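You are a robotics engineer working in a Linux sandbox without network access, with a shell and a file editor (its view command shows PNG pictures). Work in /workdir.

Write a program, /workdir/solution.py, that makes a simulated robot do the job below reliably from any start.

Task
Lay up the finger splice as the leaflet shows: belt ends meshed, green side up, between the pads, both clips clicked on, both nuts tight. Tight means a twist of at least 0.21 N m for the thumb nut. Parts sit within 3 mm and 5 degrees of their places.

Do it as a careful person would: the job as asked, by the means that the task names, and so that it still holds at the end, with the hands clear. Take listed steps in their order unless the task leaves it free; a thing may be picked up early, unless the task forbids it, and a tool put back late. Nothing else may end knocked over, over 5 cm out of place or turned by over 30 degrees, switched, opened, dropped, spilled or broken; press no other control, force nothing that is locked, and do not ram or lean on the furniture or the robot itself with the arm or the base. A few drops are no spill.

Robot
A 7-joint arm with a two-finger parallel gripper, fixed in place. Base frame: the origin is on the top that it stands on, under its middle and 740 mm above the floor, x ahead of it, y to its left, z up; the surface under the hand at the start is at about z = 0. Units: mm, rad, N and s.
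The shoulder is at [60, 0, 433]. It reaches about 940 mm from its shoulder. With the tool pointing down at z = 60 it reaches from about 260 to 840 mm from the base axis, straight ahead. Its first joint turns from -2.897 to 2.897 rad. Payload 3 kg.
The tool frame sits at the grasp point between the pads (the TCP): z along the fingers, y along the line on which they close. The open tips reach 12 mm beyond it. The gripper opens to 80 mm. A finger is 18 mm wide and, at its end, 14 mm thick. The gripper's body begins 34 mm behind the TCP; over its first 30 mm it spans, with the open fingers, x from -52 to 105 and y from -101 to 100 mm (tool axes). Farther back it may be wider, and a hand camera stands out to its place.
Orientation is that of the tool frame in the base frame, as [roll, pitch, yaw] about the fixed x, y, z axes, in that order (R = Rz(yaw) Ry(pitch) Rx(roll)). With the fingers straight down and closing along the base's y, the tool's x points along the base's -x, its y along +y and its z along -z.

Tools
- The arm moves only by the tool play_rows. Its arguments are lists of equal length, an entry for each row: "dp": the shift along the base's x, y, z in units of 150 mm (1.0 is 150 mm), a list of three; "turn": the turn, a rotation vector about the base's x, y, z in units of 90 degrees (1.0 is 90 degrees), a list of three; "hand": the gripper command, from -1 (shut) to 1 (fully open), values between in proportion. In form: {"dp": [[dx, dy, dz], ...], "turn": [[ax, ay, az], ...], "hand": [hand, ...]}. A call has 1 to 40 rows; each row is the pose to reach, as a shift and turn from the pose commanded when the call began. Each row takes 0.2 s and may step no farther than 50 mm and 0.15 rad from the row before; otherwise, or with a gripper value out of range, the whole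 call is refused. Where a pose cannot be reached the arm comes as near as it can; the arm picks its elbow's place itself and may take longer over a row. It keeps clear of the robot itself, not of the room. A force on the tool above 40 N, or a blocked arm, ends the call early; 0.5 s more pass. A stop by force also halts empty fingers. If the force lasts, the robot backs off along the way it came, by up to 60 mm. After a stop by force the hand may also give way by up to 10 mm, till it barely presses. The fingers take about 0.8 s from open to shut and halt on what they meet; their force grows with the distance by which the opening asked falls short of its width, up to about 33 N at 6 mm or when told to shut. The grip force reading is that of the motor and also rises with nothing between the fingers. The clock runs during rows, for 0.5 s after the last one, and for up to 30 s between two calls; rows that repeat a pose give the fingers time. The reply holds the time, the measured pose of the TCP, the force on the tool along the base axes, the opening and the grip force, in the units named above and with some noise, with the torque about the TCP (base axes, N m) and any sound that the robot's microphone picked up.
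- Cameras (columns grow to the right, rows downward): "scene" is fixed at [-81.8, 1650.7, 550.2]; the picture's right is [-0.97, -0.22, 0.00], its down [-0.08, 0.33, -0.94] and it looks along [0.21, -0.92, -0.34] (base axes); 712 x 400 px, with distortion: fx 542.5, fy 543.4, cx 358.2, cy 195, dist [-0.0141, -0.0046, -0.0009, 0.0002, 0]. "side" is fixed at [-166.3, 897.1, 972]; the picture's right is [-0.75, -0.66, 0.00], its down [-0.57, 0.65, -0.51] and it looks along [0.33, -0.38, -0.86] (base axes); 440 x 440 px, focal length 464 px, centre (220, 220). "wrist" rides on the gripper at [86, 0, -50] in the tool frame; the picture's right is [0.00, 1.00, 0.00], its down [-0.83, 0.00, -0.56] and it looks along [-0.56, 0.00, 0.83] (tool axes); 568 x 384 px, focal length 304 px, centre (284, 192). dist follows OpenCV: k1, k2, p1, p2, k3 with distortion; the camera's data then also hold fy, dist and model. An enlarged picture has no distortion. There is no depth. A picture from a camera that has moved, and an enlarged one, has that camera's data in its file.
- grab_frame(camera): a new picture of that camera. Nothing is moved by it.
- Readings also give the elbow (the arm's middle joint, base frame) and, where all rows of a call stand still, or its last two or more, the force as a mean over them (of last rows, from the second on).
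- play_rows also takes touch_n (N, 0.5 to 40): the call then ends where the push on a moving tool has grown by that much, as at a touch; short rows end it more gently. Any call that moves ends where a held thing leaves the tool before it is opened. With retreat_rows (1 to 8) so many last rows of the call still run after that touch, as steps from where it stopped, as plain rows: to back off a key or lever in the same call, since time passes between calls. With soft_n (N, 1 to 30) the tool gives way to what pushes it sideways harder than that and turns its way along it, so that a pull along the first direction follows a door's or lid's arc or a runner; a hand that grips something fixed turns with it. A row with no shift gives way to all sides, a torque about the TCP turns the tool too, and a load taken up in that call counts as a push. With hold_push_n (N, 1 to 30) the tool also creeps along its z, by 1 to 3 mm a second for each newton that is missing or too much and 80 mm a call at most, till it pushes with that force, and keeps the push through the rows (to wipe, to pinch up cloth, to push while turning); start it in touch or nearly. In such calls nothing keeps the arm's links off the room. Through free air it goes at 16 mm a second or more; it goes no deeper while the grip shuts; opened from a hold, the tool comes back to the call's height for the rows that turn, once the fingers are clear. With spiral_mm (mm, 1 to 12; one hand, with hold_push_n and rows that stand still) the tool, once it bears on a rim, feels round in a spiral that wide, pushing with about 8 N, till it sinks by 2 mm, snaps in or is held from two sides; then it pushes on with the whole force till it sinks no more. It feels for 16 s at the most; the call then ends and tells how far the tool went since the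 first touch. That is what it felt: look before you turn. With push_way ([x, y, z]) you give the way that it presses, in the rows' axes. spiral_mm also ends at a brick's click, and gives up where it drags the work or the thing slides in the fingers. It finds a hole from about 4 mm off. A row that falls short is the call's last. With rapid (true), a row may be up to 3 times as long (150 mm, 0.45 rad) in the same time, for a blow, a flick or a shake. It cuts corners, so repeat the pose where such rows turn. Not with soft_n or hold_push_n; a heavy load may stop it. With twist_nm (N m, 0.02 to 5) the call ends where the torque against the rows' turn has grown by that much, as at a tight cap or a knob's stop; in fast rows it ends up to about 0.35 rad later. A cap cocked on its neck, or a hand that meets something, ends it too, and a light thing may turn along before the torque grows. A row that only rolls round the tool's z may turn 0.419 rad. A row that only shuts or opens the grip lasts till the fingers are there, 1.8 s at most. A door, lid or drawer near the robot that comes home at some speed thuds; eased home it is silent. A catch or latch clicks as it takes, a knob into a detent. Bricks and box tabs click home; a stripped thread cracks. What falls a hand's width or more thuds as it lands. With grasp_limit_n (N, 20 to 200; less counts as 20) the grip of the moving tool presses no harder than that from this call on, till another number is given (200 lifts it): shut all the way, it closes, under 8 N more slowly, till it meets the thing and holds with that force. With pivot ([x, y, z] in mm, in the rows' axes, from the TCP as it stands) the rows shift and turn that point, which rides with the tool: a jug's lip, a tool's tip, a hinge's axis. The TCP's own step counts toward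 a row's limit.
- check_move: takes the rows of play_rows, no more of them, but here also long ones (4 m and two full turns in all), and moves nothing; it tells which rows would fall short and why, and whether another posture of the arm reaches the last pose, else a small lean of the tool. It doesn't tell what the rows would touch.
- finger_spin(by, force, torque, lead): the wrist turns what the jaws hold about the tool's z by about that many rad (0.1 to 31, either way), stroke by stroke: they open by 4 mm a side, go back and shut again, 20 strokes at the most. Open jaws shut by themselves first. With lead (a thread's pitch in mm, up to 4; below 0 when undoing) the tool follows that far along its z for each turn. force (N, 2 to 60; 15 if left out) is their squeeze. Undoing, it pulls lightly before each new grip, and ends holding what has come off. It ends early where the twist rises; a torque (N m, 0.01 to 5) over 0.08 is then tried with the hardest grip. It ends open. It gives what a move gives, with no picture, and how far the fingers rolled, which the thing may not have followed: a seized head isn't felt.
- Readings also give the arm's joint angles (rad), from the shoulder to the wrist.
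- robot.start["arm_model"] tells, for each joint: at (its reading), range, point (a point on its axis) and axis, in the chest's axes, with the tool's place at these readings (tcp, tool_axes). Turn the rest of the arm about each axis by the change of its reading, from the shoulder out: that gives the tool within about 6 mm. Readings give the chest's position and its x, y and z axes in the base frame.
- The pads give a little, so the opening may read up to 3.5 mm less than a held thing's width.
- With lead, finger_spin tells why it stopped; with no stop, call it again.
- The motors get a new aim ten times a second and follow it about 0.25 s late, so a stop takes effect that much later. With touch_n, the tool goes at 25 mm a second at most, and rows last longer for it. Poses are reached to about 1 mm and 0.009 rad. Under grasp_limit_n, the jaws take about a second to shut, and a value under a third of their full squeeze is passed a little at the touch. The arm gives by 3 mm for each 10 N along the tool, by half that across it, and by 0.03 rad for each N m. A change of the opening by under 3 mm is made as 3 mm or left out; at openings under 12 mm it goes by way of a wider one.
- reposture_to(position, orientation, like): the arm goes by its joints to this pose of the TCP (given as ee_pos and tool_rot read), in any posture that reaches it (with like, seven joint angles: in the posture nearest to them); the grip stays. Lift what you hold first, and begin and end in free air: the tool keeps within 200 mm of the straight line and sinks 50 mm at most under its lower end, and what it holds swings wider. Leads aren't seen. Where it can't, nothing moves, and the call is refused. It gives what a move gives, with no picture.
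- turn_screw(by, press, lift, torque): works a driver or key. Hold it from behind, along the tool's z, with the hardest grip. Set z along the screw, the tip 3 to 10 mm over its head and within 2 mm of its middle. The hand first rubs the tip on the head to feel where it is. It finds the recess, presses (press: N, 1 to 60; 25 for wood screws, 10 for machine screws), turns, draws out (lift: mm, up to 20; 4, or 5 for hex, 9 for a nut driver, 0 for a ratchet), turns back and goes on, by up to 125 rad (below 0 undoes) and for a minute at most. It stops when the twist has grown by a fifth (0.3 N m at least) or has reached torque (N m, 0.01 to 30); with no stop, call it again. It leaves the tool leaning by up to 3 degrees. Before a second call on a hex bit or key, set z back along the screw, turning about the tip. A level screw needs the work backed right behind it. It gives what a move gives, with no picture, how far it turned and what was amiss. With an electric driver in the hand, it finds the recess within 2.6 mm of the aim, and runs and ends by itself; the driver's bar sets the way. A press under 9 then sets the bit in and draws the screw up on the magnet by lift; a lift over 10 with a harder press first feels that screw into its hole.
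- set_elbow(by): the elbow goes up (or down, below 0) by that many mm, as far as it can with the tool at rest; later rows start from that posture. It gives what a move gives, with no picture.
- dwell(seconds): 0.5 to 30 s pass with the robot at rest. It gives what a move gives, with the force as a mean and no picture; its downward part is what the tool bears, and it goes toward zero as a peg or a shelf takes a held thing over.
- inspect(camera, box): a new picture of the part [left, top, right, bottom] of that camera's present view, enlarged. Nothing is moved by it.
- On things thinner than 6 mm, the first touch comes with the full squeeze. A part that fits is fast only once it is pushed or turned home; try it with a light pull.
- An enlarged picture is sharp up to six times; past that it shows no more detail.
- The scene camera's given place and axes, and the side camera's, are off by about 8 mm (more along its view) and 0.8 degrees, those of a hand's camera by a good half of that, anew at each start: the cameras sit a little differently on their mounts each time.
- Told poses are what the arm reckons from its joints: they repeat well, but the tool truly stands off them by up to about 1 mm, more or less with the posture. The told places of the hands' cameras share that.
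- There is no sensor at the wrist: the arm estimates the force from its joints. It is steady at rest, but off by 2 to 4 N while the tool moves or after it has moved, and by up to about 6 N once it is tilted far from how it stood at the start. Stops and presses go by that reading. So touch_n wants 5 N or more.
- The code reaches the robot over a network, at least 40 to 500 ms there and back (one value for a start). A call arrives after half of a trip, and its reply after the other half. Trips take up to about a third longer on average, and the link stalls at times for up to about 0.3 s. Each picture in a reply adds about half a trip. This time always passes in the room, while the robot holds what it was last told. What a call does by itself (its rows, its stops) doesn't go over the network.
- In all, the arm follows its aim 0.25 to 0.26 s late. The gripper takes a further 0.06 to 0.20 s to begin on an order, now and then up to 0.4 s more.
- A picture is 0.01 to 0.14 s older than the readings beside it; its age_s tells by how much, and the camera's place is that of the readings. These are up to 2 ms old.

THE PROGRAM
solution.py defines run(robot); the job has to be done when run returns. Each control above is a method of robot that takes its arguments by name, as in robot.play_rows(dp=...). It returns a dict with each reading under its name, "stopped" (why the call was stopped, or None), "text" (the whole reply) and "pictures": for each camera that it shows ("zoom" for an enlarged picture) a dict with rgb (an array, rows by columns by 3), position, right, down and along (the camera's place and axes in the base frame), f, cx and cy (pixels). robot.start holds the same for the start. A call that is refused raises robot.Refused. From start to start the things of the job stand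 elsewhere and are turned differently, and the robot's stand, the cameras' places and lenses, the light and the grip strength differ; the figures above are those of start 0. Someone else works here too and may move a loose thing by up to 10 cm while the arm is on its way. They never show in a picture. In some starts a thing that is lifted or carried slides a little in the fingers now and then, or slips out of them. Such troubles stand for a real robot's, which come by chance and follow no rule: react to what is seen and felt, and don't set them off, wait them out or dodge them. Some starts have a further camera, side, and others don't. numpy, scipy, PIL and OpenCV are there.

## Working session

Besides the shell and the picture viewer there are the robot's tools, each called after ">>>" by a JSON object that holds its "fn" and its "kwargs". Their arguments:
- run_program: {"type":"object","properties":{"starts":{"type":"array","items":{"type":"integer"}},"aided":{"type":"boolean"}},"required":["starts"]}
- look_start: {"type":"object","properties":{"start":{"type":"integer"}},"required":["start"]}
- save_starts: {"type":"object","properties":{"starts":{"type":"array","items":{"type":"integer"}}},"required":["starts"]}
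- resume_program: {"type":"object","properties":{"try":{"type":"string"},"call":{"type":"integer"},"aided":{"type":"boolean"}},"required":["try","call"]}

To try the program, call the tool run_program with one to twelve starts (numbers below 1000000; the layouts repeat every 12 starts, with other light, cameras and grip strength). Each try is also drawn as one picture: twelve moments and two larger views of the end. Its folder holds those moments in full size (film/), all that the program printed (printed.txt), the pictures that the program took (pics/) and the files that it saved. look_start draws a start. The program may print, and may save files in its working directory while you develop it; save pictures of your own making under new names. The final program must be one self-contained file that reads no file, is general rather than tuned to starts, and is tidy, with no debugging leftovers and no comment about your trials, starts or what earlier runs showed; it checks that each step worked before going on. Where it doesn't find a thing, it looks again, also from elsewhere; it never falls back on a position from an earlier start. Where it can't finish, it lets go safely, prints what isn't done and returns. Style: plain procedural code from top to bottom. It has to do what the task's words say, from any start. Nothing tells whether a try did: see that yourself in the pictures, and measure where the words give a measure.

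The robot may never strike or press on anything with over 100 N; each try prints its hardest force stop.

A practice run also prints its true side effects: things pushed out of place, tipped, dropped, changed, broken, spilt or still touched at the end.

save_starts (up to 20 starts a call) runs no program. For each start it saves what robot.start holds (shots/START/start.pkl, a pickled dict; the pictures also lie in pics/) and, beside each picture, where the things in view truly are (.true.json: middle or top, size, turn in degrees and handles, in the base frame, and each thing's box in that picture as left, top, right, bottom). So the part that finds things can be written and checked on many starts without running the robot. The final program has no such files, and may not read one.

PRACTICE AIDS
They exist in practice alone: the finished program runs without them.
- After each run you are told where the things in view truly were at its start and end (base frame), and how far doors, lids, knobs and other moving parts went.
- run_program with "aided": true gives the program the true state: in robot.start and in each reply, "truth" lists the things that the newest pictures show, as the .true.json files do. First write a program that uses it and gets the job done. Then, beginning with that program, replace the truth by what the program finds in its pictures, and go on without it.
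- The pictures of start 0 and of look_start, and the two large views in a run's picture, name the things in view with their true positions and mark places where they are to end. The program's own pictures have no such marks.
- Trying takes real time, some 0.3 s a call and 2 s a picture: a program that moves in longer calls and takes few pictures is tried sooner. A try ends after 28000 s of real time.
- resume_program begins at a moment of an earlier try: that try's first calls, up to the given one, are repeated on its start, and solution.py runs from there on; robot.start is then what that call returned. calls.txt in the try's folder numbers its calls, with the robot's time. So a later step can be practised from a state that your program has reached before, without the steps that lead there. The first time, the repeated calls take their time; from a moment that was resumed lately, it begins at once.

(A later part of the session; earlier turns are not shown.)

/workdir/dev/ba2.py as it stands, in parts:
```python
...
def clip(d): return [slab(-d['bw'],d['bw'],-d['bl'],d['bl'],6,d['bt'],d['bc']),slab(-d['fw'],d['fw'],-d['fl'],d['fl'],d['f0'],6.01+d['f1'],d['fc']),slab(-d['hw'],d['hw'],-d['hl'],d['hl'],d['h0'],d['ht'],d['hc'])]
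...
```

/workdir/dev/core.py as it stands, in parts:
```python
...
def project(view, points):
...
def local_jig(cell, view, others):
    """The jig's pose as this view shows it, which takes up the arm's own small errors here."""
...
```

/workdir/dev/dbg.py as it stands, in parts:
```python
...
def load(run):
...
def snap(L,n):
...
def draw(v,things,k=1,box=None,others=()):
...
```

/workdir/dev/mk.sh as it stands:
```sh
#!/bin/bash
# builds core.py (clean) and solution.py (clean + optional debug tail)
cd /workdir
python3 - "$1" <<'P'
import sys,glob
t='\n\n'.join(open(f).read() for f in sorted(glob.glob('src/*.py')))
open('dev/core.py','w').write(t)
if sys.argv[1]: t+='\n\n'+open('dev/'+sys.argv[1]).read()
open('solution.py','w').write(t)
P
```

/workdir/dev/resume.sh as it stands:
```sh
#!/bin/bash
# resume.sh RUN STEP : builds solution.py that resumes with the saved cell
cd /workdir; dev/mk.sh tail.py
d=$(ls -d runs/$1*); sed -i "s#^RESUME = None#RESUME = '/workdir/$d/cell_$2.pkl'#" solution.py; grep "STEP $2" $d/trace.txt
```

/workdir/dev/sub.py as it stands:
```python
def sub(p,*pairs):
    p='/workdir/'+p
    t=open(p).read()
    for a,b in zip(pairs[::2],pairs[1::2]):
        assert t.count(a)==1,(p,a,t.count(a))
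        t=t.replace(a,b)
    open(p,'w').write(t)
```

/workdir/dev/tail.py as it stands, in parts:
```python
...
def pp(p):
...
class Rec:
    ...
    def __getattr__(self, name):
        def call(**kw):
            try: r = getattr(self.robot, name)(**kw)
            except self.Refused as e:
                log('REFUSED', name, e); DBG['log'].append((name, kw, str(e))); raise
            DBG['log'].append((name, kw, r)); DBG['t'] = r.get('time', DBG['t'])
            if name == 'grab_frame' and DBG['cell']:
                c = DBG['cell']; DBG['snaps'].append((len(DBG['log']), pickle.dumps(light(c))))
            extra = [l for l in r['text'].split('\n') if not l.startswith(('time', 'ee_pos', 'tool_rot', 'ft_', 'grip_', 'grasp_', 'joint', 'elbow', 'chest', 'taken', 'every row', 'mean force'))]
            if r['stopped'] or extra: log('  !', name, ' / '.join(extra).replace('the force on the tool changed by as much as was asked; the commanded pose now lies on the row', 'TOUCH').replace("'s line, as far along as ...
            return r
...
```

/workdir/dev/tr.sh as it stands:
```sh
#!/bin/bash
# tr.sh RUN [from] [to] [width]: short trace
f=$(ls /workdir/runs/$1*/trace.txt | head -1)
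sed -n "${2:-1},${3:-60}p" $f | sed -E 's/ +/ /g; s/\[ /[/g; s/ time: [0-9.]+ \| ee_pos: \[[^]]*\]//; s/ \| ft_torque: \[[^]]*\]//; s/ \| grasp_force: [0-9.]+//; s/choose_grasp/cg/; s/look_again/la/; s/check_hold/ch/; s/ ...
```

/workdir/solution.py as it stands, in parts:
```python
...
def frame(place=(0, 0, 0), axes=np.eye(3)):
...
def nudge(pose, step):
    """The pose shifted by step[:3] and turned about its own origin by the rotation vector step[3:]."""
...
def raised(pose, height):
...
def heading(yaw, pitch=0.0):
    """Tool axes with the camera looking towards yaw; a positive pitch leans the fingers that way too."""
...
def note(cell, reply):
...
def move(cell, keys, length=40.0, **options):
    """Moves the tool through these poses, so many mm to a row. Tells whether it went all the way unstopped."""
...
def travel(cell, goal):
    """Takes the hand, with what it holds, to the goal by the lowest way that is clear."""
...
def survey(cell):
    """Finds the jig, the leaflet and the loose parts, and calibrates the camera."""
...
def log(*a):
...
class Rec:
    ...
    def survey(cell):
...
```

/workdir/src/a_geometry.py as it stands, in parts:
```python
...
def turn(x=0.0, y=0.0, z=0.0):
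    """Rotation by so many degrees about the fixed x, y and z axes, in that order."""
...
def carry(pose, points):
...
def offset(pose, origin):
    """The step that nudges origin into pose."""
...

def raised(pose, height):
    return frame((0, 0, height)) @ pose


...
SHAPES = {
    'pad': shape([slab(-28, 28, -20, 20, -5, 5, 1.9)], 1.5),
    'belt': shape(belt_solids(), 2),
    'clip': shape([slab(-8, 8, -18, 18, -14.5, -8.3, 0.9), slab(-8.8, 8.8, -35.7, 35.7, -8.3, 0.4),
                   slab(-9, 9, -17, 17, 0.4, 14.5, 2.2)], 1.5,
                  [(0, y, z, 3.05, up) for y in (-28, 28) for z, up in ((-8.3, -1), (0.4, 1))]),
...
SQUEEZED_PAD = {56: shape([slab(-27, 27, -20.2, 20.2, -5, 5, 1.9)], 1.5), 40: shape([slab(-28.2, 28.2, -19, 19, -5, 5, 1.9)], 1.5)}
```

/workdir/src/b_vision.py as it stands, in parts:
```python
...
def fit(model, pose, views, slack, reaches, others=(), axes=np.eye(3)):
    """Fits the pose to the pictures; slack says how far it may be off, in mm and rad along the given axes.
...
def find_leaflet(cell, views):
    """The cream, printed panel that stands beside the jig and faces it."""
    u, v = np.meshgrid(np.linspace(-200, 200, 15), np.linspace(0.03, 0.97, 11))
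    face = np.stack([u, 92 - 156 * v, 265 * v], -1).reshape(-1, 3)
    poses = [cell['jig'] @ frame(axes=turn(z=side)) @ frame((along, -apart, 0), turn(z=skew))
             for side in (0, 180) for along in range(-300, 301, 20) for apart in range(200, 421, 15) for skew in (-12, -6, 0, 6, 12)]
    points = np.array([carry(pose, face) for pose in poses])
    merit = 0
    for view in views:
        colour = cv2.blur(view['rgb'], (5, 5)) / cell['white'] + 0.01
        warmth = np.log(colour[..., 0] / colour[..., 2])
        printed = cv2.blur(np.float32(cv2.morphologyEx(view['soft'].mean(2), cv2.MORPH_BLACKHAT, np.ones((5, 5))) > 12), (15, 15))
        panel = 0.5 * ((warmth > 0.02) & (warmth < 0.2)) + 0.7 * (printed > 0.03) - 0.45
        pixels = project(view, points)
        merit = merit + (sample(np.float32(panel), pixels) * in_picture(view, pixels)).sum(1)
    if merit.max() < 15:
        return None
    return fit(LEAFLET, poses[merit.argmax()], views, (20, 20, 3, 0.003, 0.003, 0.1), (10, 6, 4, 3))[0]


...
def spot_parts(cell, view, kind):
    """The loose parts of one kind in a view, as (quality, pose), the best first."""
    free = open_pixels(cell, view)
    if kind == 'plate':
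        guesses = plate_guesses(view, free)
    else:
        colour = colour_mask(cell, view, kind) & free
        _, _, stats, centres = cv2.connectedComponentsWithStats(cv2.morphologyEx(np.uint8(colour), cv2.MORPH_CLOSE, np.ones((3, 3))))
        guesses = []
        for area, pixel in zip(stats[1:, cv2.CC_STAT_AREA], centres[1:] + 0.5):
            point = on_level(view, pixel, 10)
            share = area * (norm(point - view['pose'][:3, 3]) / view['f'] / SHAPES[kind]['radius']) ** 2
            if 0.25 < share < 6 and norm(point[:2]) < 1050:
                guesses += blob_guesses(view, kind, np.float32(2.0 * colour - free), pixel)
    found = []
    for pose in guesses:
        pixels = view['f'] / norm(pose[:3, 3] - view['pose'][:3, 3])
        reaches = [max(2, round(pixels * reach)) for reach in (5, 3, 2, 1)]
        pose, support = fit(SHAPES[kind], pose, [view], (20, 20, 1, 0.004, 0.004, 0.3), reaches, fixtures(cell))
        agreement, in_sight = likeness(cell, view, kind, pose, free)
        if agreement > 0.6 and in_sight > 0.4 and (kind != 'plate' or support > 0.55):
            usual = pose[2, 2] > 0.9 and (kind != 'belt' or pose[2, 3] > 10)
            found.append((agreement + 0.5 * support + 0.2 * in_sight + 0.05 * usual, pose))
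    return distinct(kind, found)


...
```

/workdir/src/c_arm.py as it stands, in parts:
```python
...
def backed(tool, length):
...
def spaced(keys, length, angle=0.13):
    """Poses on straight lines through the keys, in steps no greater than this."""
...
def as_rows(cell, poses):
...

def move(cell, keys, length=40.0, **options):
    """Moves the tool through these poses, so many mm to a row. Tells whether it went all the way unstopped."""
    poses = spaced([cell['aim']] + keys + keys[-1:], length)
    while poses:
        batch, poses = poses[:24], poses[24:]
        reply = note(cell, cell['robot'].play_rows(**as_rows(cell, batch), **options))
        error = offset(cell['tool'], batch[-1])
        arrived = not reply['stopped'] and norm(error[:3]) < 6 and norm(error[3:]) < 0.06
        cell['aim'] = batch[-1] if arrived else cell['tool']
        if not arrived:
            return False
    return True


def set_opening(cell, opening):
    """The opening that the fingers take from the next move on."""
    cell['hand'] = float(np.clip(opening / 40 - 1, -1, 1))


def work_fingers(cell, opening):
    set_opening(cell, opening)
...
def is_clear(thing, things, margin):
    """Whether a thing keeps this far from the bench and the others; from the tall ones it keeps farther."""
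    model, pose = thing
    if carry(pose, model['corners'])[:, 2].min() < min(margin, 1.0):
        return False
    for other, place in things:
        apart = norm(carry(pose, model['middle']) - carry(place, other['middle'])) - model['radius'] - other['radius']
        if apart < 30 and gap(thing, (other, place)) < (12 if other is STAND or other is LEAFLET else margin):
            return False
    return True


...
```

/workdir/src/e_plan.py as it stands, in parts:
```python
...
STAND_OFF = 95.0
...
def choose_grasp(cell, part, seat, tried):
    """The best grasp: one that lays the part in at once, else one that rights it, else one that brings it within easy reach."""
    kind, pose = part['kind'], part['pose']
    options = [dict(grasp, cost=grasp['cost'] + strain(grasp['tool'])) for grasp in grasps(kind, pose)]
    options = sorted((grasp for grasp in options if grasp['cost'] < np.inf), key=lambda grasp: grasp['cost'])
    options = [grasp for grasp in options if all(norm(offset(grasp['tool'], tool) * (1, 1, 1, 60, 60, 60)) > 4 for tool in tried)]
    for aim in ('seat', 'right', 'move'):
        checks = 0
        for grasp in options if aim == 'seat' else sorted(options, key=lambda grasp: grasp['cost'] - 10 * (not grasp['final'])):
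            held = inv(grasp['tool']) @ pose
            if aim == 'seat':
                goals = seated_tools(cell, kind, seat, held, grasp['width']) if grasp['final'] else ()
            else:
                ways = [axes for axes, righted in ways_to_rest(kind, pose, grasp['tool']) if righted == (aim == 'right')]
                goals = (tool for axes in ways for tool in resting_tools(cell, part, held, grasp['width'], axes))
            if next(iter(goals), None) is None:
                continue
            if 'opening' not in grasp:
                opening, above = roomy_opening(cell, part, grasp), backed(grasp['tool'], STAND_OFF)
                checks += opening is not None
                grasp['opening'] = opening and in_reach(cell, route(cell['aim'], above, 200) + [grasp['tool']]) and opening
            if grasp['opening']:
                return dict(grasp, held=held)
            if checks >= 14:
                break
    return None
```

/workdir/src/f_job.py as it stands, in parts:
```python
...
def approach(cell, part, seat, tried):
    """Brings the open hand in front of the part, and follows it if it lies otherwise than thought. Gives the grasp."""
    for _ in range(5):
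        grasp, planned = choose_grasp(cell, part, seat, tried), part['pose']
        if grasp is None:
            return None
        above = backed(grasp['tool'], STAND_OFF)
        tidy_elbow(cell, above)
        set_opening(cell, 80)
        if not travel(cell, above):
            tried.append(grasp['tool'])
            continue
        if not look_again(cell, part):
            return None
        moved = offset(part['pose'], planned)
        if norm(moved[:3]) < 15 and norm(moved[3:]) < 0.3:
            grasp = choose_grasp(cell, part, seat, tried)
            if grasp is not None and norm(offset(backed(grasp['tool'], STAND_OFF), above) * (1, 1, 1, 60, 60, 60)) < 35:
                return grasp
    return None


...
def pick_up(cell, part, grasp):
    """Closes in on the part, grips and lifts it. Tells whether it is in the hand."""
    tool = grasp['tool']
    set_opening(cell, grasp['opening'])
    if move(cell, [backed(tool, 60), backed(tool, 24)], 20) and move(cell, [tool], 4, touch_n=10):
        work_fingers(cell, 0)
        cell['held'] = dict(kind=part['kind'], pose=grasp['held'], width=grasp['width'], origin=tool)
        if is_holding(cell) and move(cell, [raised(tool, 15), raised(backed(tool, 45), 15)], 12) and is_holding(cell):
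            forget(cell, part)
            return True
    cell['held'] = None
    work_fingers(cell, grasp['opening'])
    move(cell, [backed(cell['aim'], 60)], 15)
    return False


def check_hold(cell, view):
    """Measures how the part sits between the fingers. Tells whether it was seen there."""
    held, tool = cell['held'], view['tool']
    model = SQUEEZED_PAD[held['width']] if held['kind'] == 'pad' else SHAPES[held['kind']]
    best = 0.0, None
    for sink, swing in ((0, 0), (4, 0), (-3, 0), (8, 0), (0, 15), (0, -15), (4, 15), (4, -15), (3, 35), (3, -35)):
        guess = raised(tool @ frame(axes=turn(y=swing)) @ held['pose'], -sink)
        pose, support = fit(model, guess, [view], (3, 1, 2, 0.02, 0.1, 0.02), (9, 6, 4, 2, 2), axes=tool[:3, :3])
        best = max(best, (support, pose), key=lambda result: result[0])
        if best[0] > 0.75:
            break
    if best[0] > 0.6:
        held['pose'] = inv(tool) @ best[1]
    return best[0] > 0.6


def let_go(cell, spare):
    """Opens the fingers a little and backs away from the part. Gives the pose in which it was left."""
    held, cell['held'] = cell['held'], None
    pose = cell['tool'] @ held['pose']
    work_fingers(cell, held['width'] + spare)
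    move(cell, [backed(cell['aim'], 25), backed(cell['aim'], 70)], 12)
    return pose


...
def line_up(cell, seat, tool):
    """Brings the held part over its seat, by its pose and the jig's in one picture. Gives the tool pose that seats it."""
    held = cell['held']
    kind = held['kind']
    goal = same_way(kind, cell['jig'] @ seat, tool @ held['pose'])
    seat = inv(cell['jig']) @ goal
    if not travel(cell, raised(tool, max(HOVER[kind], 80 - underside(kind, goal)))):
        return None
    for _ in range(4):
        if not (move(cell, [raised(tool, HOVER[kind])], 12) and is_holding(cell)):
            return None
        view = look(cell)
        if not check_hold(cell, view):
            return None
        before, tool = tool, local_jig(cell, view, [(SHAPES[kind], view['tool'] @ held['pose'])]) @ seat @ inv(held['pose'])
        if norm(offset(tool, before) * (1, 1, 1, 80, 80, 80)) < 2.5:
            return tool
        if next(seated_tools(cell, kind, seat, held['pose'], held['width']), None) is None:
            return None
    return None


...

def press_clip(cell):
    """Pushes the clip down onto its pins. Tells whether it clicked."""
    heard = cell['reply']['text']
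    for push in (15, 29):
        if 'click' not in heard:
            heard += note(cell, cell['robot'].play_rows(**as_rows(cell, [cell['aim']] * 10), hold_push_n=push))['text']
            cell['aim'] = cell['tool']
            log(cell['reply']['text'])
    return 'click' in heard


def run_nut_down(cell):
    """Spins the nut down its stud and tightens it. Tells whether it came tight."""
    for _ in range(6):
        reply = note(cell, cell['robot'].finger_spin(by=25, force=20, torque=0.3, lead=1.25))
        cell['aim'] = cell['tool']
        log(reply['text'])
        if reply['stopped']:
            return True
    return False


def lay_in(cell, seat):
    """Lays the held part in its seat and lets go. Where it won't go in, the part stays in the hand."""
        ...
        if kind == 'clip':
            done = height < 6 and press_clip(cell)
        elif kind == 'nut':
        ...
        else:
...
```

```bash
cd /workdir; dev/tr.sh 016 1 75 330
```

```text
[0 0s] STEP 3 clip
[1 0s] cg clip polar [757.67 66.49 27.66 0.05 0.01 36.6 ] w 34 open 56 cost 0.0 final True 
[4 164s] la True [361.7 694.8 13. ][-0. -0. 102.8] 
[5 164s] cg clip polar [757.48 66.53 26.98 -0. -0.06 36.26] w 34 open 56 cost 0.0 final True 
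[9 173s] pick_up True opening 33.3 held [0. -0. 14.][180. 0. 180.] 
[10 173s] ch True [0.3 0.2 13.5][-179.9 0.2 -180. ] sup 0.98 
[14 178s] ch True [0.8 0.4 13.2][-179.8 -1.5 -180. ] sup 0.93 
[14 178s] lj [-0.09 0.32 -0.9 0. -0.02 0.05] 
[16 179s] ch True [0.8 0.4 13.1][-179.9 -1.2 -180. ] sup 0.80 
[16 179s] lj [-0.43 0.27 -0.9 -0.02 -0.05 0.09] 
[17 182s] ! play_rows stopped in row 9: TOUCH [-1.8, -2.6, 1.7]
[17 182s] lowered clip 2.32 [0.38 -0.6 2.32 -0. -0.07 0.07] | ft_force: [-1.8, -2.6, 1.7] | grip_width: 33.3 | stopped in row 9: the force on the tool changed by as much as was asked; the commanded pose now lies on the row's line, as far along as the tool got
[18 185s] ! play_rows heard: snap [-2.5, -7.7, 14.0]
[18 185s] ee_pos: [228.8, 572.5, 58.6] | ft_force: [-2.5, -7.7, 14.0] | mean force: [-2.82, -7.43, 13.13] | grip_width: 33.3 | heard: snap
[19 187s] ee_pos: [228.8, 572.6, 58.5] | ft_force: [-4.0, -15.8, 29.3] | mean force: [-4.24, -14.61, 27.73] | grip_width: 33.3
[22 190s] ! play_rows heard: pop [1.2, 1.1, -1.2]
[24 192s] ch True [1. 0.4 13. ][-179.9 -4. -179.9] sup 0.95 
[24 192s] lj [-0.13 0.07 -0.98 -0.01 -0.04 0.07] 
[26 193s] ch True [1. 0.4 13. ][-180. -4.1 -179.9] sup 0.95 
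[26 193s] lj [-0.03 0.05 -0.77 -0.01 -0.03 0.07] 
[27 196s] ! play_rows stopped in row 6: TOUCH [0.2, -0.6, 1.3]
[27 196s] lowered clip 8.36 [0.3 0.86 8.36 -0.19 -0.03 0. ] | ft_force: [0.2, -0.6, 1.3] | grip_width: 33.3 | stopped in row 6: the force on the tool changed by as much as was asked; the commanded pose now lies on the row's line, as far along as the tool got
[32 200s] ch True [0.9 0.4 13.1][-180. -3.9 -179.8] sup 0.94 
[32 200s] lj [-0.14 0.29 -0.7 0.01 -0.04 0.05] 
[33 203s] lowered clip 1.67 [-0.23 -0.15 1.67 -0.04 -0.11 -0.03] | ft_force: [-0.2, -2.6, 4.7] | grip_width: 33.3
[34 206s] ! play_rows heard: snap [-1.0, -8.3, 14.0]
[34 206s] ee_pos: [228.6, 572.3, 58.4] | ft_force: [-1.0, -8.3, 14.0] | mean force: [-1.25, -8.11, 13.64] | grip_width: 33.3 | heard: snap
[35 208s] ee_pos: [228.6, 572.5, 58.5] | ft_force: [-3.1, -14.5, 28.5] | mean force: [-2.99, -14.02, 27.21] | grip_width: 33.3
[37 212s] ! play_rows heard: pop [-0.2, 0.6, -0.6]
[40 215s] ch True [1.2 0.3 13.3][179.9 -3.7 -179.8] sup 0.99 
[44 223s] set_down [44.8 471.5 15.2][-0.4 -1. 151. ] 
[45 223s] cg clip polar [471.51 91.83 29.22 0.62 -0.87 59.17] w 34 open 56 cost 0.0 final True 
[47 225s] la True [44.9 471.5 13.1][-0. 0. 148.8] 
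[48 225s] cg clip polar [471.79 91.84 27.05 -0.03 0.01 56.96] w 34 open 56 cost 0.0 final True 
[52 234s] pick_up True opening 33.3 held [0. 0. 14.][-180. 0. -180.] 
[53 234s] ch True [0.1 0.4 13.5][-179.8 -1. -179.8] sup 0.97 
[57 239s] ch True [0.5 0.5 13.4][-179.8 -3. -179.9] sup 0.86 
[57 239s] lj [-0.18 0.29 -0.66 0.01 -0.05 0.1 ] 
[59 240s] ch True [0.5 0.5 13.4][-179.8 -3. -179.9] sup 0.83 
[59 240s] lj [-0.15 0.34 -0.6 -0.01 -0.04 0.08] 
[60 243s] ! play_rows stopped in row 7: TOUCH [-1.5, 0.5, 1.7]
[60 243s] lowered clip 8.77 [0.18 1.62 8.77 0.56 -0.22 0.45] | ft_force: [-1.5, 0.5, 1.7] | grip_width: 33.3 | stopped in row 7: the force on the tool changed by as much as was asked; the commanded pose now lies on the row's line, as far along as the tool got
[65 247s] ch True [0.5 0.5 13.3][-179.8 -3.1 -179.9] sup 0.93 
[65 247s] lj [-0.22 0.29 -0.47 -0.01 -0.07 0.1 ] 
[66 250s] ! play_rows stopped in row 10: TOUCH [-1.8, -2.0, 0.3]
[66 250s] lowered clip 1.62 [0.4 -0.77 1.62 0.25 0.08 0. ] | ft_force: [-1.8, -2.0, 0.3] | grip_width: 33.3 | stopped in row 10: the force on the tool changed by as much as was asked; the commanded pose now lies on the row's line, as far along as the tool got
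[67 253s] ! play_rows heard: snap [-4.6, -9.9, 13.9]
[67 253s] ee_pos: [228.6, 572.1, 58.3] | ft_force: [-4.6, -9.9, 13.9] | mean force: [-4.16, -8.85, 13.48] | grip_width: 33.3 | heard: snap
[68 256s] ee_pos: [228.7, 572.1, 58.3] | ft_force: [-6.4, -16.2, 27.9] | mean force: [-6.5, -16.05, 27.25] | grip_width: 33.3
[71 259s] ! play_rows heard: pop [-1.2, 1.3, -0.8]
[73 260s] ch True [0.8 0.4 13.2][179.9 -4.9 -180. ] sup 0.93 
[73 260s] lj [-0.25 0.12 -0.82 0.02 -0.04 0.05] 
[75 262s] ch True [0.8 0.5 13.2][179.9 -5.1 -179.9] sup 0.91 
[75 262s] lj [-0.3 0.06 -0.81 -0.01 -0.04 0.06] 
[76 264s] ! play_rows stopped in row 7: TOUCH [-1.2, -2.0, 0.3]
[76 264s] lowered clip 8.21 [1.31 0.97 8.21 0.08 -0.5 -0.04] | ft_force: [-1.2, -2.0, 0.3] | grip_width: 33.3 | stopped in row 7: the force on the tool changed by as much as was asked; the commanded pose now lies on the row's line, as far along as the tool got
[81 270s] ch True [0.6 0.3 13.3][179.8 -3.5 -179.9] sup 0.99 
[85 278s] set_down [43.9 469.7 14.6][-0.2 -1.8 150.1] 
[86 278s] cg clip polar [469.66 91.92 28.55 1.42 -1.17 58.18] w 34 open 56 cost 0.0 final True 
[88 280s] la True [43.5 469.9 13. ][-0. 0. 150.8] 
[89 280s] cg clip polar [470.2 92.02 26.98 -0.05 0.02 58.83] w 34 open 56 cost 0.0 final True 
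[93 289s] pick_up True opening 33.3 held [0. 0. 14.][-180. 0. -180.] 
[94 289s] ch True [0.3 0.3 13.8][-179.9 -1. 179.9] sup 0.88 
[98 294s] ch True [0.8 0.4 13.5][-179.9 -2.6 179.9] sup 0.90 
[98 294s] lj [-0.17 0.42 -0.97 -0.01 -0.05 0.08] 
[100 296s] ch True [0.8 0.4 13.5][-179.8 -2.7 179.9] sup 0.81 
[100 296s] lj [-0.23 0.14 -0.81 0. -0.02 0.07] 
[101 299s] ! play_rows stopped in row 9: TOUCH [-1.3, -1.0, 1.0]
[101 299s] lowered clip 2.41 [-0.35 -0.59 2.41 0.01 -0.15 0.24] | ft_force: [-1.3, -1.0, 1.0] | grip_width: 33.3 | stopped in row 9: the force on the tool changed by as much as was asked; the commanded pose now lies on the row's line, as far along as the tool got
[102 301s] ! play_rows heard: snap [-1.2, -6.7, 13.3]
[102 301s] ee_pos: [228.7, 572.4, 58.6] | ft_force: [-1.2, -6.7, 13.3] | mean force: [-1.51, -6.7, 12.95] | grip_width: 33.3 | heard: snap
[103 304s] ee_pos: [228.7, 572.5, 58.5] | ft_force: [-4.6, -15.8, 30.6] | mean force: [-4.04, -13.94, 27.64] | grip_width: 33.3
[106 307s] ! play_rows heard: pop [-0.1, 0.7, -0.5]
[108 309s] ch True [1.1 0.5 13.3][-179.8 -5. 180. ] sup 0.95 
[108 309s] lj [-0.2 0.2 -0.95 -0. -0.06 0.08] 
```

```bash
cd /workdir; cat > /tmp/t10.py <<'P'
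import sys; sys.path.insert(0,'/workdir/dev')
from dbg import *
L=load('016');E=[]
for n in sorted(L[2]):
    c=pickle.loads(L[2][n]);e=offset(c['tool'],c['aim'])*U;E.append(e)
    if n<70: print(n,e,c['tool'][:3,3])
E=np.array(E);print(E.mean(0),E.std(0),np.abs(E).max(0))
P
python3 /tmp/t10.py; grep -c . runs/016*/trace.txt; grep lowered runs/016*/trace.txt | cut -c1-80 | tail -22
```

```text
4 [-0.57 -0.29  0.34 -0.18  0.18  0.18] [361.7 694.5 123. ]
10 [ 0.44 -0.17  0.22 -0.1  -0.02  0.03] [362.1 694.6  87.2]
14 [ 0.43 -0.57  0.03 -0.14  0.14  0.05] [229.4 572.1  71.8]
16 [ 0.06 -0.35  0.32  0.06  0.12  0.12] [229.  572.8  70.9]
24 [ 0.03  0.88 -1.21 -0.31 -0.28  0.15] [229.2 573.8  70.2]
26 [ 0.41  0.7  -0.81 -0.54 -0.18  0.03] [229.3 573.3  69.5]
32 [-0.2  -0.27  0.46 -0.14 -0.12  0.07] [229.  572.2  71.8]
40 [0.09 0.9  0.26 0.72 0.57 0.4 ] [ 44.6 471.1  72.9]
47 [0.18 0.94 0.49 0.71 0.33 0.17] [ 46.2 470.8 124.7]
53 [-0.13  0.84  0.65  0.84  0.67  0.37] [ 44.7 472.4  87.7]
57 [ 0.27  0.83  0.11  0.8  -0.67  0.54] [229.4 573.1  71.9]
59 [ 0.38  1.46  0.83  0.59 -0.22  0.49] [229.2 573.9  71.8]
65 [ 0.12 -0.33 -0.25  0.26  0.02  0.09] [229.4 571.8  71.4]
[-0.01  0.28  0.47  0.15  0.    0.07] [0.45 0.77 0.68 0.35 0.32 0.24] [1.48 2.37 1.97 0.94 0.84 0.64]
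324
[197 433s] lowered clip 1.96 [-0.17 -0.3   1.96 -0.69 -0.25  0.23] time: 433.1 |
[222 472s] lowered clip 8.94 [ 1.13  1.54  8.94  0.21  0.05 -0.18] time: 471.8 |
[228 479s] lowered clip 1.65 [ 0.03 -0.52  1.65  0.2  -0.42 -0.16] time: 478.9 |
[238 493s] lowered clip 7.40 [ 0.75 -0.33  7.4   0.15  0.32  0.07] time: 492.9 |
[263 526s] lowered clip 8.73 [-0.28  0.59  8.73 -0.16 -0.04  0.33] time: 526.2 |
[269 534s] lowered clip 2.12 [-0.28 -0.47  2.12 -0.27 -0.05 -0.29] time: 533.5 |
[279 548s] lowered clip 6.84 [ 0.6  -0.75  6.84  0.2   0.1   0.32] time: 547.6 |
[304 582s] lowered clip 8.67 [ 0.12  0.92  8.67 -0.12  0.04 -0.18] time: 581.5 |
[310 589s] lowered clip 2.10 [ 0.13 -0.4   2.1   0.05  0.12 -0.12] time: 588.7 |
[320 603s] lowered clip 1.97 [-0.15 -0.35  1.97 -0.54  0.08 -0.05] time: 603.2 |
[345 642s] lowered clip 9.02 [-0.12  2.81  9.02  0.46  0.03  0.51] time: 642.1 |
[351 650s] lowered clip 2.10 [-0.08 -0.89  2.1   0.31 -0.09 -0.12] time: 649.5 |
[361 664s] lowered clip 7.18 [ 0.6  -0.36  7.18 -0.2  -0.13 -0.01] time: 663.5 |
[384 695s] lowered clip 9.21 [-0.61  1.16  9.21  0.09  0.12  0.04] time: 695.2 |
[390 702s] lowered clip 1.57 [ 0.1  -0.24  1.57  0.03  0.1  -0.12] time: 702.4 |
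[400 716s] lowered clip 8.15 [-0.23  0.22  8.15  0.5  -0.19  0.49] time: 716.5 |
[425 750s] lowered clip 7.22 [ 0.25  0.02  7.22 -0.36  0.11  0.14] time: 749.9 |
[431 757s] lowered clip 1.87 [-0.01 -0.28  1.87 -0.19 -0.31 -0.16] time: 757.1 |
[441 771s] lowered clip 8.89 [ 0.14  1.75  8.89 -0.57  0.07  0.12] time: 771.2 |
[466 805s] lowered clip 2.54 [-0.45 -1.01  2.54  0.29  0.35  0.38] time: 805.0 |
[476 819s] lowered clip 8.20 [-0.57  0.1   8.2   0.86 -0.13  0.17] time: 818.6 |
[482 825s] lowered clip 8.59 [ 0.79  1.23  8.59  0.05  0.22 -0.09] time: 825.1 |
```

```bash
cd /workdir; dev/resume.sh 014 3; cat >> solution.py <<'P'

def real_run(robot):
    cell = dict(robot=robot); survey(cell); note(cell, robot.start); cell['aim'] = cell['tool']
    def show(tag, t): log(tag, offset(cell['tool'], t) * U, cell['reply']['ft_force'])
    for at, yaw in (((229, 572, 120), 0), ((229, 328, 120), 180), ((44, 470, 80), 150)):
        t = frame(at, heading(yaw))
        travel(cell, raised(t, 30)); move(cell, [t], 12); show('arrive', t)
        for _ in range(2): move(cell, [t]); show('again', t)
        note(cell, robot.dwell(seconds=2)); show('dwell', t)
        for _ in range(3):
            move(cell, [nudge(cell['aim'], -offset(cell['tool'], t))]); show('corr', t)
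        for d in (-6, -6, 12, -12):
            t = raised(t, d); move(cell, [raised(cell['aim'], d)], 2, touch_n=10); show(f'z{d}', t)
        for _ in range(2):
            move(cell, [nudge(cell['aim'], -offset(cell['tool'], t))]); show('corr', t)
P
```

```text
[23 156s] STEP 3 clip
```

>>> {"fn": "resume_program", "kwargs": {"try": "014_start0", "call": 84}}

```text
start 0: the program ran to its end; ended at 234 s after 44 calls; force stops 0; side effects: none; picture: runs/017_start0/film.png
truly, at the start (base frame, mm): fingered belt end middle [119.0, 717.0, 17.0], turned -51.0 degrees; silicone pad middle [131.0, 269.0, 5.0], turned -39.0 degrees; fingered belt end middle [176.0, 763.0, 17.0], turned -51.0 degrees; silicone pad middle [242.0, 49.0, 5.0], turned 158.0 degrees; pressure plate middle [376.0, -34.0, 6.0], turned 65.0 degrees; hold-down clip middle [363.0, 694.0, 14.0], turned -77.0 degrees; thumb nut middle [379.0, 233.0, 9.0], turned -58.0 degrees; hold-down clip middle [348.0, 619.0, 14.0], turned -118.0 degrees; thumb nut middle [274.0, 154.0, 9.0], turned -57.0 degrees; leaflet middle [567.0, 428.0, 133.0], turned -101.0 degrees
truly, at the end (base frame, mm): fingered belt end middle [230.0, 517.0, 29.0], turned -90.0 degrees; fingered belt end middle [230.0, 384.0, 29.0], turned 90.0 degrees; silicone pad middle [242.0, 49.0, 5.0], turned 158.0 degrees; pressure plate middle [376.0, -34.0, 6.0], turned 65.0 degrees; hold-down clip middle [363.0, 694.0, 14.0], turned -77.0 degrees; thumb nut middle [379.0, 233.0, 9.0], turned -58.0 degrees; hold-down clip middle [348.0, 619.0, 14.0], turned -118.0 degrees; thumb nut middle [274.0, 154.0, 9.0], turned -57.0 degrees; belt rest middle [136.0, 743.0, 7.0], turned -51.0 degrees
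```

```bash
cd /workdir; dev/tr.sh 017 1 75 130
```

```text
[3 168s] arrive [0. -0.1 -0.3 -0.21 0.23 -0.02] [0.2, 0.4, 0.4]
[4 169s] again [-0.1 0. -0.3 -0.21 0.23 -0.02] [0.1, 0.5, 1.1]
[5 170s] again [-0.1 0. -0.3 -0.21 0.23 -0.02] [0.2, 0.3, 1.3]
[6 173s] dwell [-0.1 0. -0.3 -0.21 0.23 -0.02] [0.1, 0.4, 1.3]
[7 174s] corr [-0.1 -0.1 -0.4 -0.09 -0.29 -0.03] [0.9, 1.2, 0.0]
[8 175s] corr [-0.1 -0.5 0.4 0.32 0.29 0.02] [0.8, -0.2, -0.2]
[9 176s] corr [0.2 0.9 0.3 -0.09 -0.29 -0.02] [-0.8, -0.5, 0.9]
[10 178s] z-6 [0.6 0.3 0. -0.09 -0.29 -0.02] [0.8, 0.1, -1.8]
[11 179s] z-6 [0.2 0.1 0.3 -0.09 -0.29 -0.02] [-1.1, 0.2, -1.0]
[12 181s] z12 [0.1 0.6 -0.3 -0.09 -0.29 -0.02] [0.2, 0.7, 0.3]
[13 183s] z-12 [0.2 0.7 -0.2 -0.09 -0.29 -0.02] [-1.7, -0.1, -1.3]
[14 184s] corr [-0.3 0.4 -0.2 -0.21 0.17 -0.02] [-0.2, 0.7, 0.3]
[15 186s] corr [0. -0.7 0. -0.21 0.17 -0.02] [-0.5, 0.6, 0.7]
[18 195s] arrive [-0.2 0.4 -0.4 0.21 -0. -0.23] [-0.5, 1.4, -0.3]
[19 196s] again [-0.2 0.4 -0.3 0.21 -0. -0.23] [-0.5, 1.5, -0.4]
[20 197s] again [-0.2 0.4 -0.3 0.21 -0. -0.23] [-0.5, 1.4, -0.3]
[21 200s] dwell [-0.2 0.4 -0.3 0.21 -0. -0.23] [-0.4, 1.4, -0.3]
[22 201s] corr [0. -0.7 -0.3 0.21 -0. -0.23] [-0.8, 0.0, 0.2]
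[23 202s] corr [0.1 0.1 0.7 -0.32 -0.12 0.29] [1.1, 0.2, -0.1]
[24 203s] corr [-0.3 0.3 -0.4 0.09 -0. 0. ] [0.9, 0.0, -1.2]
[25 205s] z-6 [-0.1 0.5 -0.6 0.09 -0. 0. ] [-0.1, -0.6, -1.1]
[26 206s] z-6 [-0.2 0.3 -0.2 0.03 -0. 0. ] [-0.3, 0.4, -0.5]
[27 208s] z12 [-0.2 0.8 -0.6 0.09 -0. 0. ] [0.2, 0.5, -1.6]
[28 210s] z-12 [-0.8 0.4 -0.4 0.03 -0. 0. ] [-0.3, 0.1, 1.0]
[29 211s] corr [0.8 -0.4 -0.7 0.09 -0. 0. ] [0.6, 0.9, -0.1]
[30 212s] corr [0. 0. 0.8 0.09 -0. 0. ] [-0.3, 0.3, 0.5]
[32 217s] arrive [0.2 0.2 -0.1 0.28 -0.16 -0.08] [-2.0, 1.1, 1.1]
[33 218s] again [0.2 0.1 -0.1 0.28 -0.16 -0.08] [-1.8, 1.2, 0.9]
[34 219s] again [0.2 0.1 -0.1 0.28 -0.16 -0.08] [-1.8, 1.2, 1.1]
[35 222s] dwell [0.2 0.1 -0.1 0.28 -0.16 -0.08] [-1.9, 1.1, 1.1]
[36 222s] corr [-0.4 0. -0.1 -0.22 -0.2 -0.08] [-0.1, 1.1, 0.4]
[37 224s] corr [-0.2 -0.2 -0.2 0.12 0.39 -0.08] [-0.7, 0.7, 0.3]
[38 225s] corr [0.7 0.3 -0.2 -0.22 -0.2 -0.08] [-0.1, 0.1, 0.8]
[39 226s] z-6 [0.9 0.1 -0.1 -0.22 -0.2 -0.08] [-1.2, -0.3, 1.1]
[40 228s] z-6 [0.5 0.4 0.3 -0.22 -0.2 -0.08] [0.6, -0.2, -1.4]
[41 230s] z12 [0.7 0.2 -0.4 -0.22 -0.2 -0.08] [0.3, 0.5, -1.3]
[42 232s] z-12 [0.5 0.3 0.3 -0.22 -0.2 -0.08] [-0.4, 0.9, 0.1]
[43 233s] corr [-0.5 0.3 0.1 0.23 -0.13 0.44] [0.0, 0.9, 1.4]
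[44 234s] corr [-0.5 0.2 -0.2 -0.12 0.2 -0.19] [-1.3, 0.4, -0.3]
```

```bash
cd /workdir; cat > /tmp/e.py <<'P'
import sys; sys.path.insert(0,'/workdir/dev')
from sub import sub
t=open('/workdir/src/c_arm.py').read()
a=t.index("def move(");b=t.index('def set_opening')
sub('src/c_arm.py',t[a:b],'''def move(cell, keys, length=40.0, **options):
    """Moves the tool through these poses, so many mm to a row. Tells whether it went all the way unstopped.

    Rows count from the commanded pose, which no reply tells. So cell['aim'] keeps track of it: after a stop it
    lies on the rows' line, and what error creeps in is taken out bit by bit with the measured pose.
    """
    poses = spaced([cell['aim']] + keys + keys[-1:], length)
    while poses:
        batch, poses = poses[:24], poses[24:]
        reply = note(cell, cell['robot'].play_rows(**as_rows(cell, batch), **options))
        error = offset(cell['tool'], batch[-1])
        if reply['stopped'] or norm(error[:3]) > 6 or norm(error[3:]) > 0.06:
            nearest = min(spaced([cell['aim']] + batch, 0.3), key=lambda pose: apart(pose, cell['tool']))
            cell['aim'] = nearest if apart(nearest, cell['tool']) < 4 else cell['tool']
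            return False
        cell['aim'] = nudge(batch[-1], 0.25 * error)
    return True


''')
sub('src/a_geometry.py','''def raised(''','''def apart(one, other):
    """How much two poses differ, with a degree counted about as a mm."""
    return norm(offset(one, other) * (1, 1, 1, 60, 60, 60))


def raised(''')
sub('src/c_arm.py',"""        apart = norm(carry(pose, model['middle']) - carry(place, other['middle'])) - model['radius'] - other['radius']
        if apart < 30 and""","""        near = norm(carry(pose, model['middle']) - carry(place, other['middle'])) < model['radius'] + other['radius'] + 30
        if near and""")
sub('src/b_vision.py',"frame((along, -apart, 0), turn(z=skew))","frame((along, -away, 0), turn(z=skew))","for apart in range(200","for away in range(200",
"(20, 20, 1, 0.004, 0.004, 0.3)","(20, 20, 0.3, 0.004, 0.004, 0.3)")
sub('src/e_plan.py',"norm(offset(grasp['tool'], tool) * (1, 1, 1, 60, 60, 60)) > 4","apart(grasp['tool'], tool) > 4")
t=open('/workdir/src/f_job.py').read()
a=t.index("def check_hold(");b=t.index('def let_go')
c=t.index("def press_clip(");d=t.index('def run_nut_down')
sub('src/f_job.py',t[a:b],'''def check_hold(cell, view):
    """Measures how the part sits between the fingers. Tells whether it was seen there."""
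    held, tool = cell['held'], view['tool']
    model = SQUEEZED_PAD[held['width']] if held['kind'] == 'pad' else SHAPES[held['kind']]
    best, best_support = fit(model, tool @ held['pose'], [view], (1, 1, 0.15, 0.005, 0.003, 0.02), (6, 4, 2, 2), axes=tool[:3, :3])
    best_support += 0.1
    for sink, swing in ((0, 0), (4, 0), (-3, 0), (8, 0), (0, 15), (0, -15), (4, 15), (4, -15), (3, 35), (3, -35)):
        slipped = raised(tool @ frame(axes=turn(y=swing)) @ held['pose'], -sink)
        pose, support = fit(model, slipped, [view], (3, 1, 2, 0.02, 0.1, 0.02), (9, 6, 4, 2, 2), axes=tool[:3, :3])
        if support > best_support:
            best, best_support = pose, support
        if best_support > 0.85:
            break
    if best_support > 0.65:
        held['pose'] = inv(tool) @ best
    return best_support > 0.65


''',t[c:d],'''def push(cell, force, **options):
    """Presses along the fingers with this force for a moment. Gives the reply's text."""
    reply = note(cell, cell['robot'].play_rows(**as_rows(cell, [cell['aim']] * 10), hold_push_n=force, **options))
    cell['aim'] = cell['tool']
    log('push', force, options, reply['text'])
    return reply['text']


def press_clip(cell, height):
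    """Pushes the clip down onto its pins; if it stands on their tops, it feels for them. Tells whether it snapped on."""
    heard = cell['reply']['text'] + (push(cell, 15, spiral_mm=2) if height > 5 else '')
    for force in (15, 29):
        if 'snap' not in heard and 'click' not in heard:
            heard += push(cell, force)
    return 'snap' in heard or 'click' in heard


''',"done = height < 6 and press_clip(cell)","done = height < 10.5 and press_clip(cell, height)",
"norm(offset(backed(grasp['tool'], STAND_OFF), above) * (1, 1, 1, 60, 60, 60)) < 35","apart(backed(grasp['tool'], STAND_OFF), above) < 35",
"norm(offset(tool, before) * (1, 1, 1, 80, 80, 80)) < 2.5","apart(tool, before) < 2.5",
"pose=grasp['held'], width","pose=inv(cell['tool']) @ part['pose'], width")
sub('src/e_plan.py',"return dict(grasp, held=held)","return grasp")
P
python3 /tmp/e.py; dev/resume.sh 014 3
```

```text
[23 156s] STEP 3 clip
```

>>> {"fn": "resume_program", "kwargs": {"try": "014_start0", "call": 84}}

```text
start 0: the program ran to its end; ended at 510 s after 245 calls; force stops 2, the hardest at 40 N; side effects: none; picture: runs/018_start0/film.png
truly, at the start (base frame, mm): fingered belt end middle [119.0, 717.0, 17.0], turned -51.0 degrees; silicone pad middle [131.0, 269.0, 5.0], turned -39.0 degrees; fingered belt end middle [176.0, 763.0, 17.0], turned -51.0 degrees; silicone pad middle [242.0, 49.0, 5.0], turned 158.0 degrees; pressure plate middle [376.0, -34.0, 6.0], turned 65.0 degrees; hold-down clip middle [363.0, 694.0, 14.0], turned -77.0 degrees; thumb nut middle [379.0, 233.0, 9.0], turned -58.0 degrees; hold-down clip middle [348.0, 619.0, 14.0], turned -118.0 degrees; thumb nut middle [274.0, 154.0, 9.0], turned -57.0 degrees; leaflet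 middle [567.0, 428.0, 133.0], turned -101.0 degrees
truly, at the end (base frame, mm): fingered belt end middle [230.0, 517.0, 29.0], turned -90.0 degrees; fingered belt end middle [230.0, 384.0, 29.0], turned 90.0 degrees; silicone pad middle [242.0, 49.0, 5.0], turned 158.0 degrees; pressure plate middle [376.0, -34.0, 6.0], turned 65.0 degrees; hold-down clip middle [230.0, 572.0, 46.0], turned -90.0 degrees; thumb nut middle [379.0, 233.0, 9.0], turned -58.0 degrees; hold-down clip middle [46.0, 472.0, 14.0], turned -29.0 degrees; thumb nut middle [274.0, 154.0, 9.0], turned -57.0 degrees; belt rest middle [136.0, 743.0, 7.0], turned -51.0 degrees
Stopped: the clip would not go in. Not done: pressure plate, back nut, front nut
```

```bash
cd /workdir; grep -v -E 'choose_grasp|local_jig|TOUCH' runs/018*/trace.txt > /tmp/f.txt; mkdir -p runs/tmp; cp /tmp/f.txt runs/tmp/trace.txt; dev/tr.sh tmp 1 70 300
```

```text
[0 0s] STEP 3 clip
[4 164s] la True [361.9 694.2 14.2][0. -0. 102.7] 
[9 173s] pick_up True opening 33.0 held [0.2 -0.3 14.6][-179.8 0. 179.9] 
[10 173s] ch True [0.1 0.1 14.7][-179.8 0. 180. ] sup 0.93 
[14 178s] ch True [-0.1 0.4 15.1][-179.8 -2.4 179.9] sup 0.92 
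[16 179s] ch True [-0.1 0.4 15.1][-179.8 -2.4 -180. ] sup 0.82 
[17 182s] lowered clip 1.82 [0.11 -0.54 1.82 -0.13 0.13 -0.13] | ft_force: [-0.9, -2.5, 0.5] | grip_width: 33.0 | stopped in row 9: the force on the tool changed by as much as was asked; the commanded pose now lies on the row's line, as far along as the tool got
[18 185s] ! play_rows heard: snap [-3.2, -6.5, 14.5]
[18 185s] push 15 {} | ft_force: [-3.2, -6.5, 14.5] | mean force: [-3.18, -7.0, 13.52] | grip_width: 33.3 | heard: snap
[21 189s] seated? clip [-0.47 -1.58 2.35 -1.36 0.38 0.04] 0.88
[24 192s] la True [346.8 618.3 14.2][0. 0. 62.1] 
[27 194s] la True [346.9 617.9 14.2][-0. 0. 61.7] 
[32 203s] pick_up True opening 33.0 held [0.6 0.2 14.3][-179.9 0.1 -180. ] 
[33 203s] ch True [0.1 -0. 14.4][-179.9 0.1 179.8] sup 0.92 
[40 212s] ch True [0.1 0.2 14.4][-179.9 0.1 179.7] sup 0.99 
[44 221s] set_down [44.3 469.5 14.9][-0. 0.1 150.2] 
[47 223s] la True [45.1 468.7 14.2][0. -0. 150.8] 
[52 232s] pick_up True opening 33.3 held [0.2 0.3 13.8][-179.9 0.1 -179.8] 
[53 232s] ch True [0. 0.3 13.9][-179.9 0.2 179.9] sup 0.92 
[56 237s] ! play_rows stops so far: 1, the hardest at 40 N / stopped in row 5: the force on the tool passed its limit at 40 N (the readings are from after the stop); the commanded pose is now the measured one [-0.7, -1.3, 2.1]
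[57 238s] ! play_rows stops so far: 1, the hardest at 40 N [0.3, 1.1, -0.7]
[59 242s] ! play_rows stops so far: 1, the hardest at 40 N [1.7, 0.0, -0.8]
[60 242s] ch True [0.3 0.3 13.4][-179.9 -2.2 179.9] sup 0.99 
[61 243s] ! play_rows stops so far: 1, the hardest at 40 N [-0.5, 0.0, -1.1]
[62 245s] ! play_rows stops so far: 1, the hardest at 40 N [-1.3, -0.3, 0.6]
[63 247s] ! play_rows stops so far: 1, the hardest at 40 N [-1.2, -0.1, 0.9]
[64 250s] ! play_rows stops so far: 1, the hardest at 40 N [0.1, -0.1, -1.2]
[64 250s] set_down [45. 471.6 14.9][0.1 1.9 150. ] 
[66 252s] ! play_rows stops so far: 1, the hardest at 40 N [0.1, 0.6, -0.4]
[67 252s] la True [46.8 470.4 14.3][0. 0. 149.6] 
[69 254s] ! play_rows stops so far: 1, the hardest at 40 N [0.7, -0.8, 0.7]
[70 256s] ! play_rows stops so far: 1, the hardest at 40 N [-0.3, 0.2, -0.8]
[71 258s] ! play_rows stops so far: 1, the hardest at 40 N [-0.3, 0.2, -0.8]
[72 260s] ! play_rows stops so far: 1, the hardest at 40 N [-0.5, -1.3, 1.2]
[72 260s] pick_up True opening 33.3 held [-0.1 0.4 13.8][-179.7 -0. 179.9] 
[73 260s] ch True [-0.1 0.4 13.9][-179.7 -0. 179.9] sup 0.87 
[75 264s] ! play_rows stops so far: 1, the hardest at 40 N [0.2, 0.5, -1.4]
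[76 266s] ! play_rows stops so far: 1, the hardest at 40 N [-3.0, -6.3, 31.9]
[77 267s] ! play_rows stops so far: 1, the hardest at 40 N [0.1, 0.1, 0.1]
[79 270s] ! play_rows stops so far: 1, the hardest at 40 N [-0.4, 0.0, -0.3]
[80 270s] ch True [0.1 0.3 13.6][-179.6 -2.3 -180. ] sup 0.99 
[81 272s] ! play_rows stops so far: 1, the hardest at 40 N [0.3, 1.4, 0.3]
[82 274s] ! play_rows stops so far: 1, the hardest at 40 N [-0.6, -0.3, 0.0]
[83 276s] ! play_rows stops so far: 1, the hardest at 40 N [-0.6, -0.1, 0.4]
[84 278s] ! play_rows stops so far: 1, the hardest at 40 N [0.1, -0.3, -0.7]
[84 278s] set_down [44.9 470. 14.8][-0.1 2.3 150.1] 
[86 280s] ! play_rows stops so far: 1, the hardest at 40 N [-0.2, 0.9, 0.4]
[87 280s] la True [46. 469.1 14.2][0. 0. 150.1] 
[89 283s] ! play_rows stops so far: 1, the hardest at 40 N [0.7, 0.7, -0.5]
[90 285s] ! play_rows stops so far: 1, the hardest at 40 N [0.5, 0.0, -1.3]
[91 287s] ! play_rows stops so far: 1, the hardest at 40 N [0.5, -0.1, -1.4]
[92 289s] ! play_rows stops so far: 1, the hardest at 40 N [-0.2, -0.7, -0.9]
[92 289s] pick_up True opening 33.0 held [0.2 0.3 14.5][179.9 -0. -180. ] 
[93 289s] ch True [-0.3 0.3 15.1][179.8 -0.2 -179.9] sup 0.97 
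[95 293s] ! play_rows stops so far: 1, the hardest at 40 N [-0.9, 0.3, -0.7]
[96 294s] ! play_rows stops so far: 1, the hardest at 40 N [-2.3, -6.8, 32.9]
[97 296s] ! play_rows stops so far: 1, the hardest at 40 N [-1.8, 1.2, 0.1]
[99 299s] ! play_rows stops so far: 1, the hardest at 40 N [1.0, 0.8, -0.8]
[100 299s] ch True [-0.1 0.3 14.9][179.7 -1.5 180. ] sup 0.99 
[101 300s] ! play_rows stops so far: 1, the hardest at 40 N [1.0, -0.6, -0.2]
[102 303s] ! play_rows stops so far: 1, the hardest at 40 N [0.8, -1.5, -0.3]
[103 304s] ! play_rows stops so far: 1, the hardest at 40 N [0.7, -1.5, -0.1]
[104 307s] ! play_rows stops so far: 1, the hardest at 40 N [0.2, 0.7, -0.4]
[104 307s] set_down [44.5 469.8 14.5][-0.2 1.4 150.2] 
[106 309s] ! play_rows stops so far: 1, the hardest at 40 N [-0.7, 1.8, -0.9]
[107 309s] la True [45.7 469. 14.2][0. 0. 150.1] 
[109 311s] ! play_rows stops so far: 1, the hardest at 40 N [-0.8, -0.6, -1.3]
[110 313s] ! play_rows stops so far: 1, the hardest at 40 N [-2.4, 1.0, 1.3]
[111 315s] ! play_rows stops so far: 1, the hardest at 40 N [-0.2, 0.0, 0.2]
[112 317s] ! play_rows stops so far: 1, the hardest at 40 N [-1.9, 0.2, 0.3]
```

```bash
cd /workdir; sed -i "s/'every row', 'mean force'))/'every row', 'mean force', 'stops so far'))/" dev/tail.py; cat > /tmp/t6.py <<'P'
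import sys; sys.path.insert(0,'/workdir/dev')
from dbg import *
L=load('018');ims=[]
for n in (14,21):
    c,v=snap(L,n)
    if c['held']:
        p=fit(SHAPES['clip'], v['tool'] @ c['held']['pose'], [v], (1, 1, 0.15, 0.005, 0.003, 0.02), (6, 4, 2, 2), axes=v['tool'][:3, :3]);print(pp(inv(v['tool'])@p[0]),p[1]);p=p[0]
    else:
        g=local_jig(c,v,[])@frame((122,0,45.5));p,s=fit(SHAPES['clip'],g,[v],(2,2,.02,.001,.001,.05),(4,3,2));print(offset(p,g)*U,s)
    u=project(v,p[:3,3]);k=4 if not c['held'] else 3;w,h=400/k,230/k;u=np.clip(u,(w,h),(568-w,384-h))
    ims.append(draw(v,[(SHAPES['clip'],p)],k,(u[0]-w,u[1]-h,u[0]+w,u[1]+h)))
show(ims,2)
P
python3 /tmp/t6.py
```

```text
[ 0.2  0.4 14.7][-179.8    0.   179.9] 0.7602739726027398
[-0.44 -0.    0.    0.    0.   -0.29] 0.7275862068965517
```

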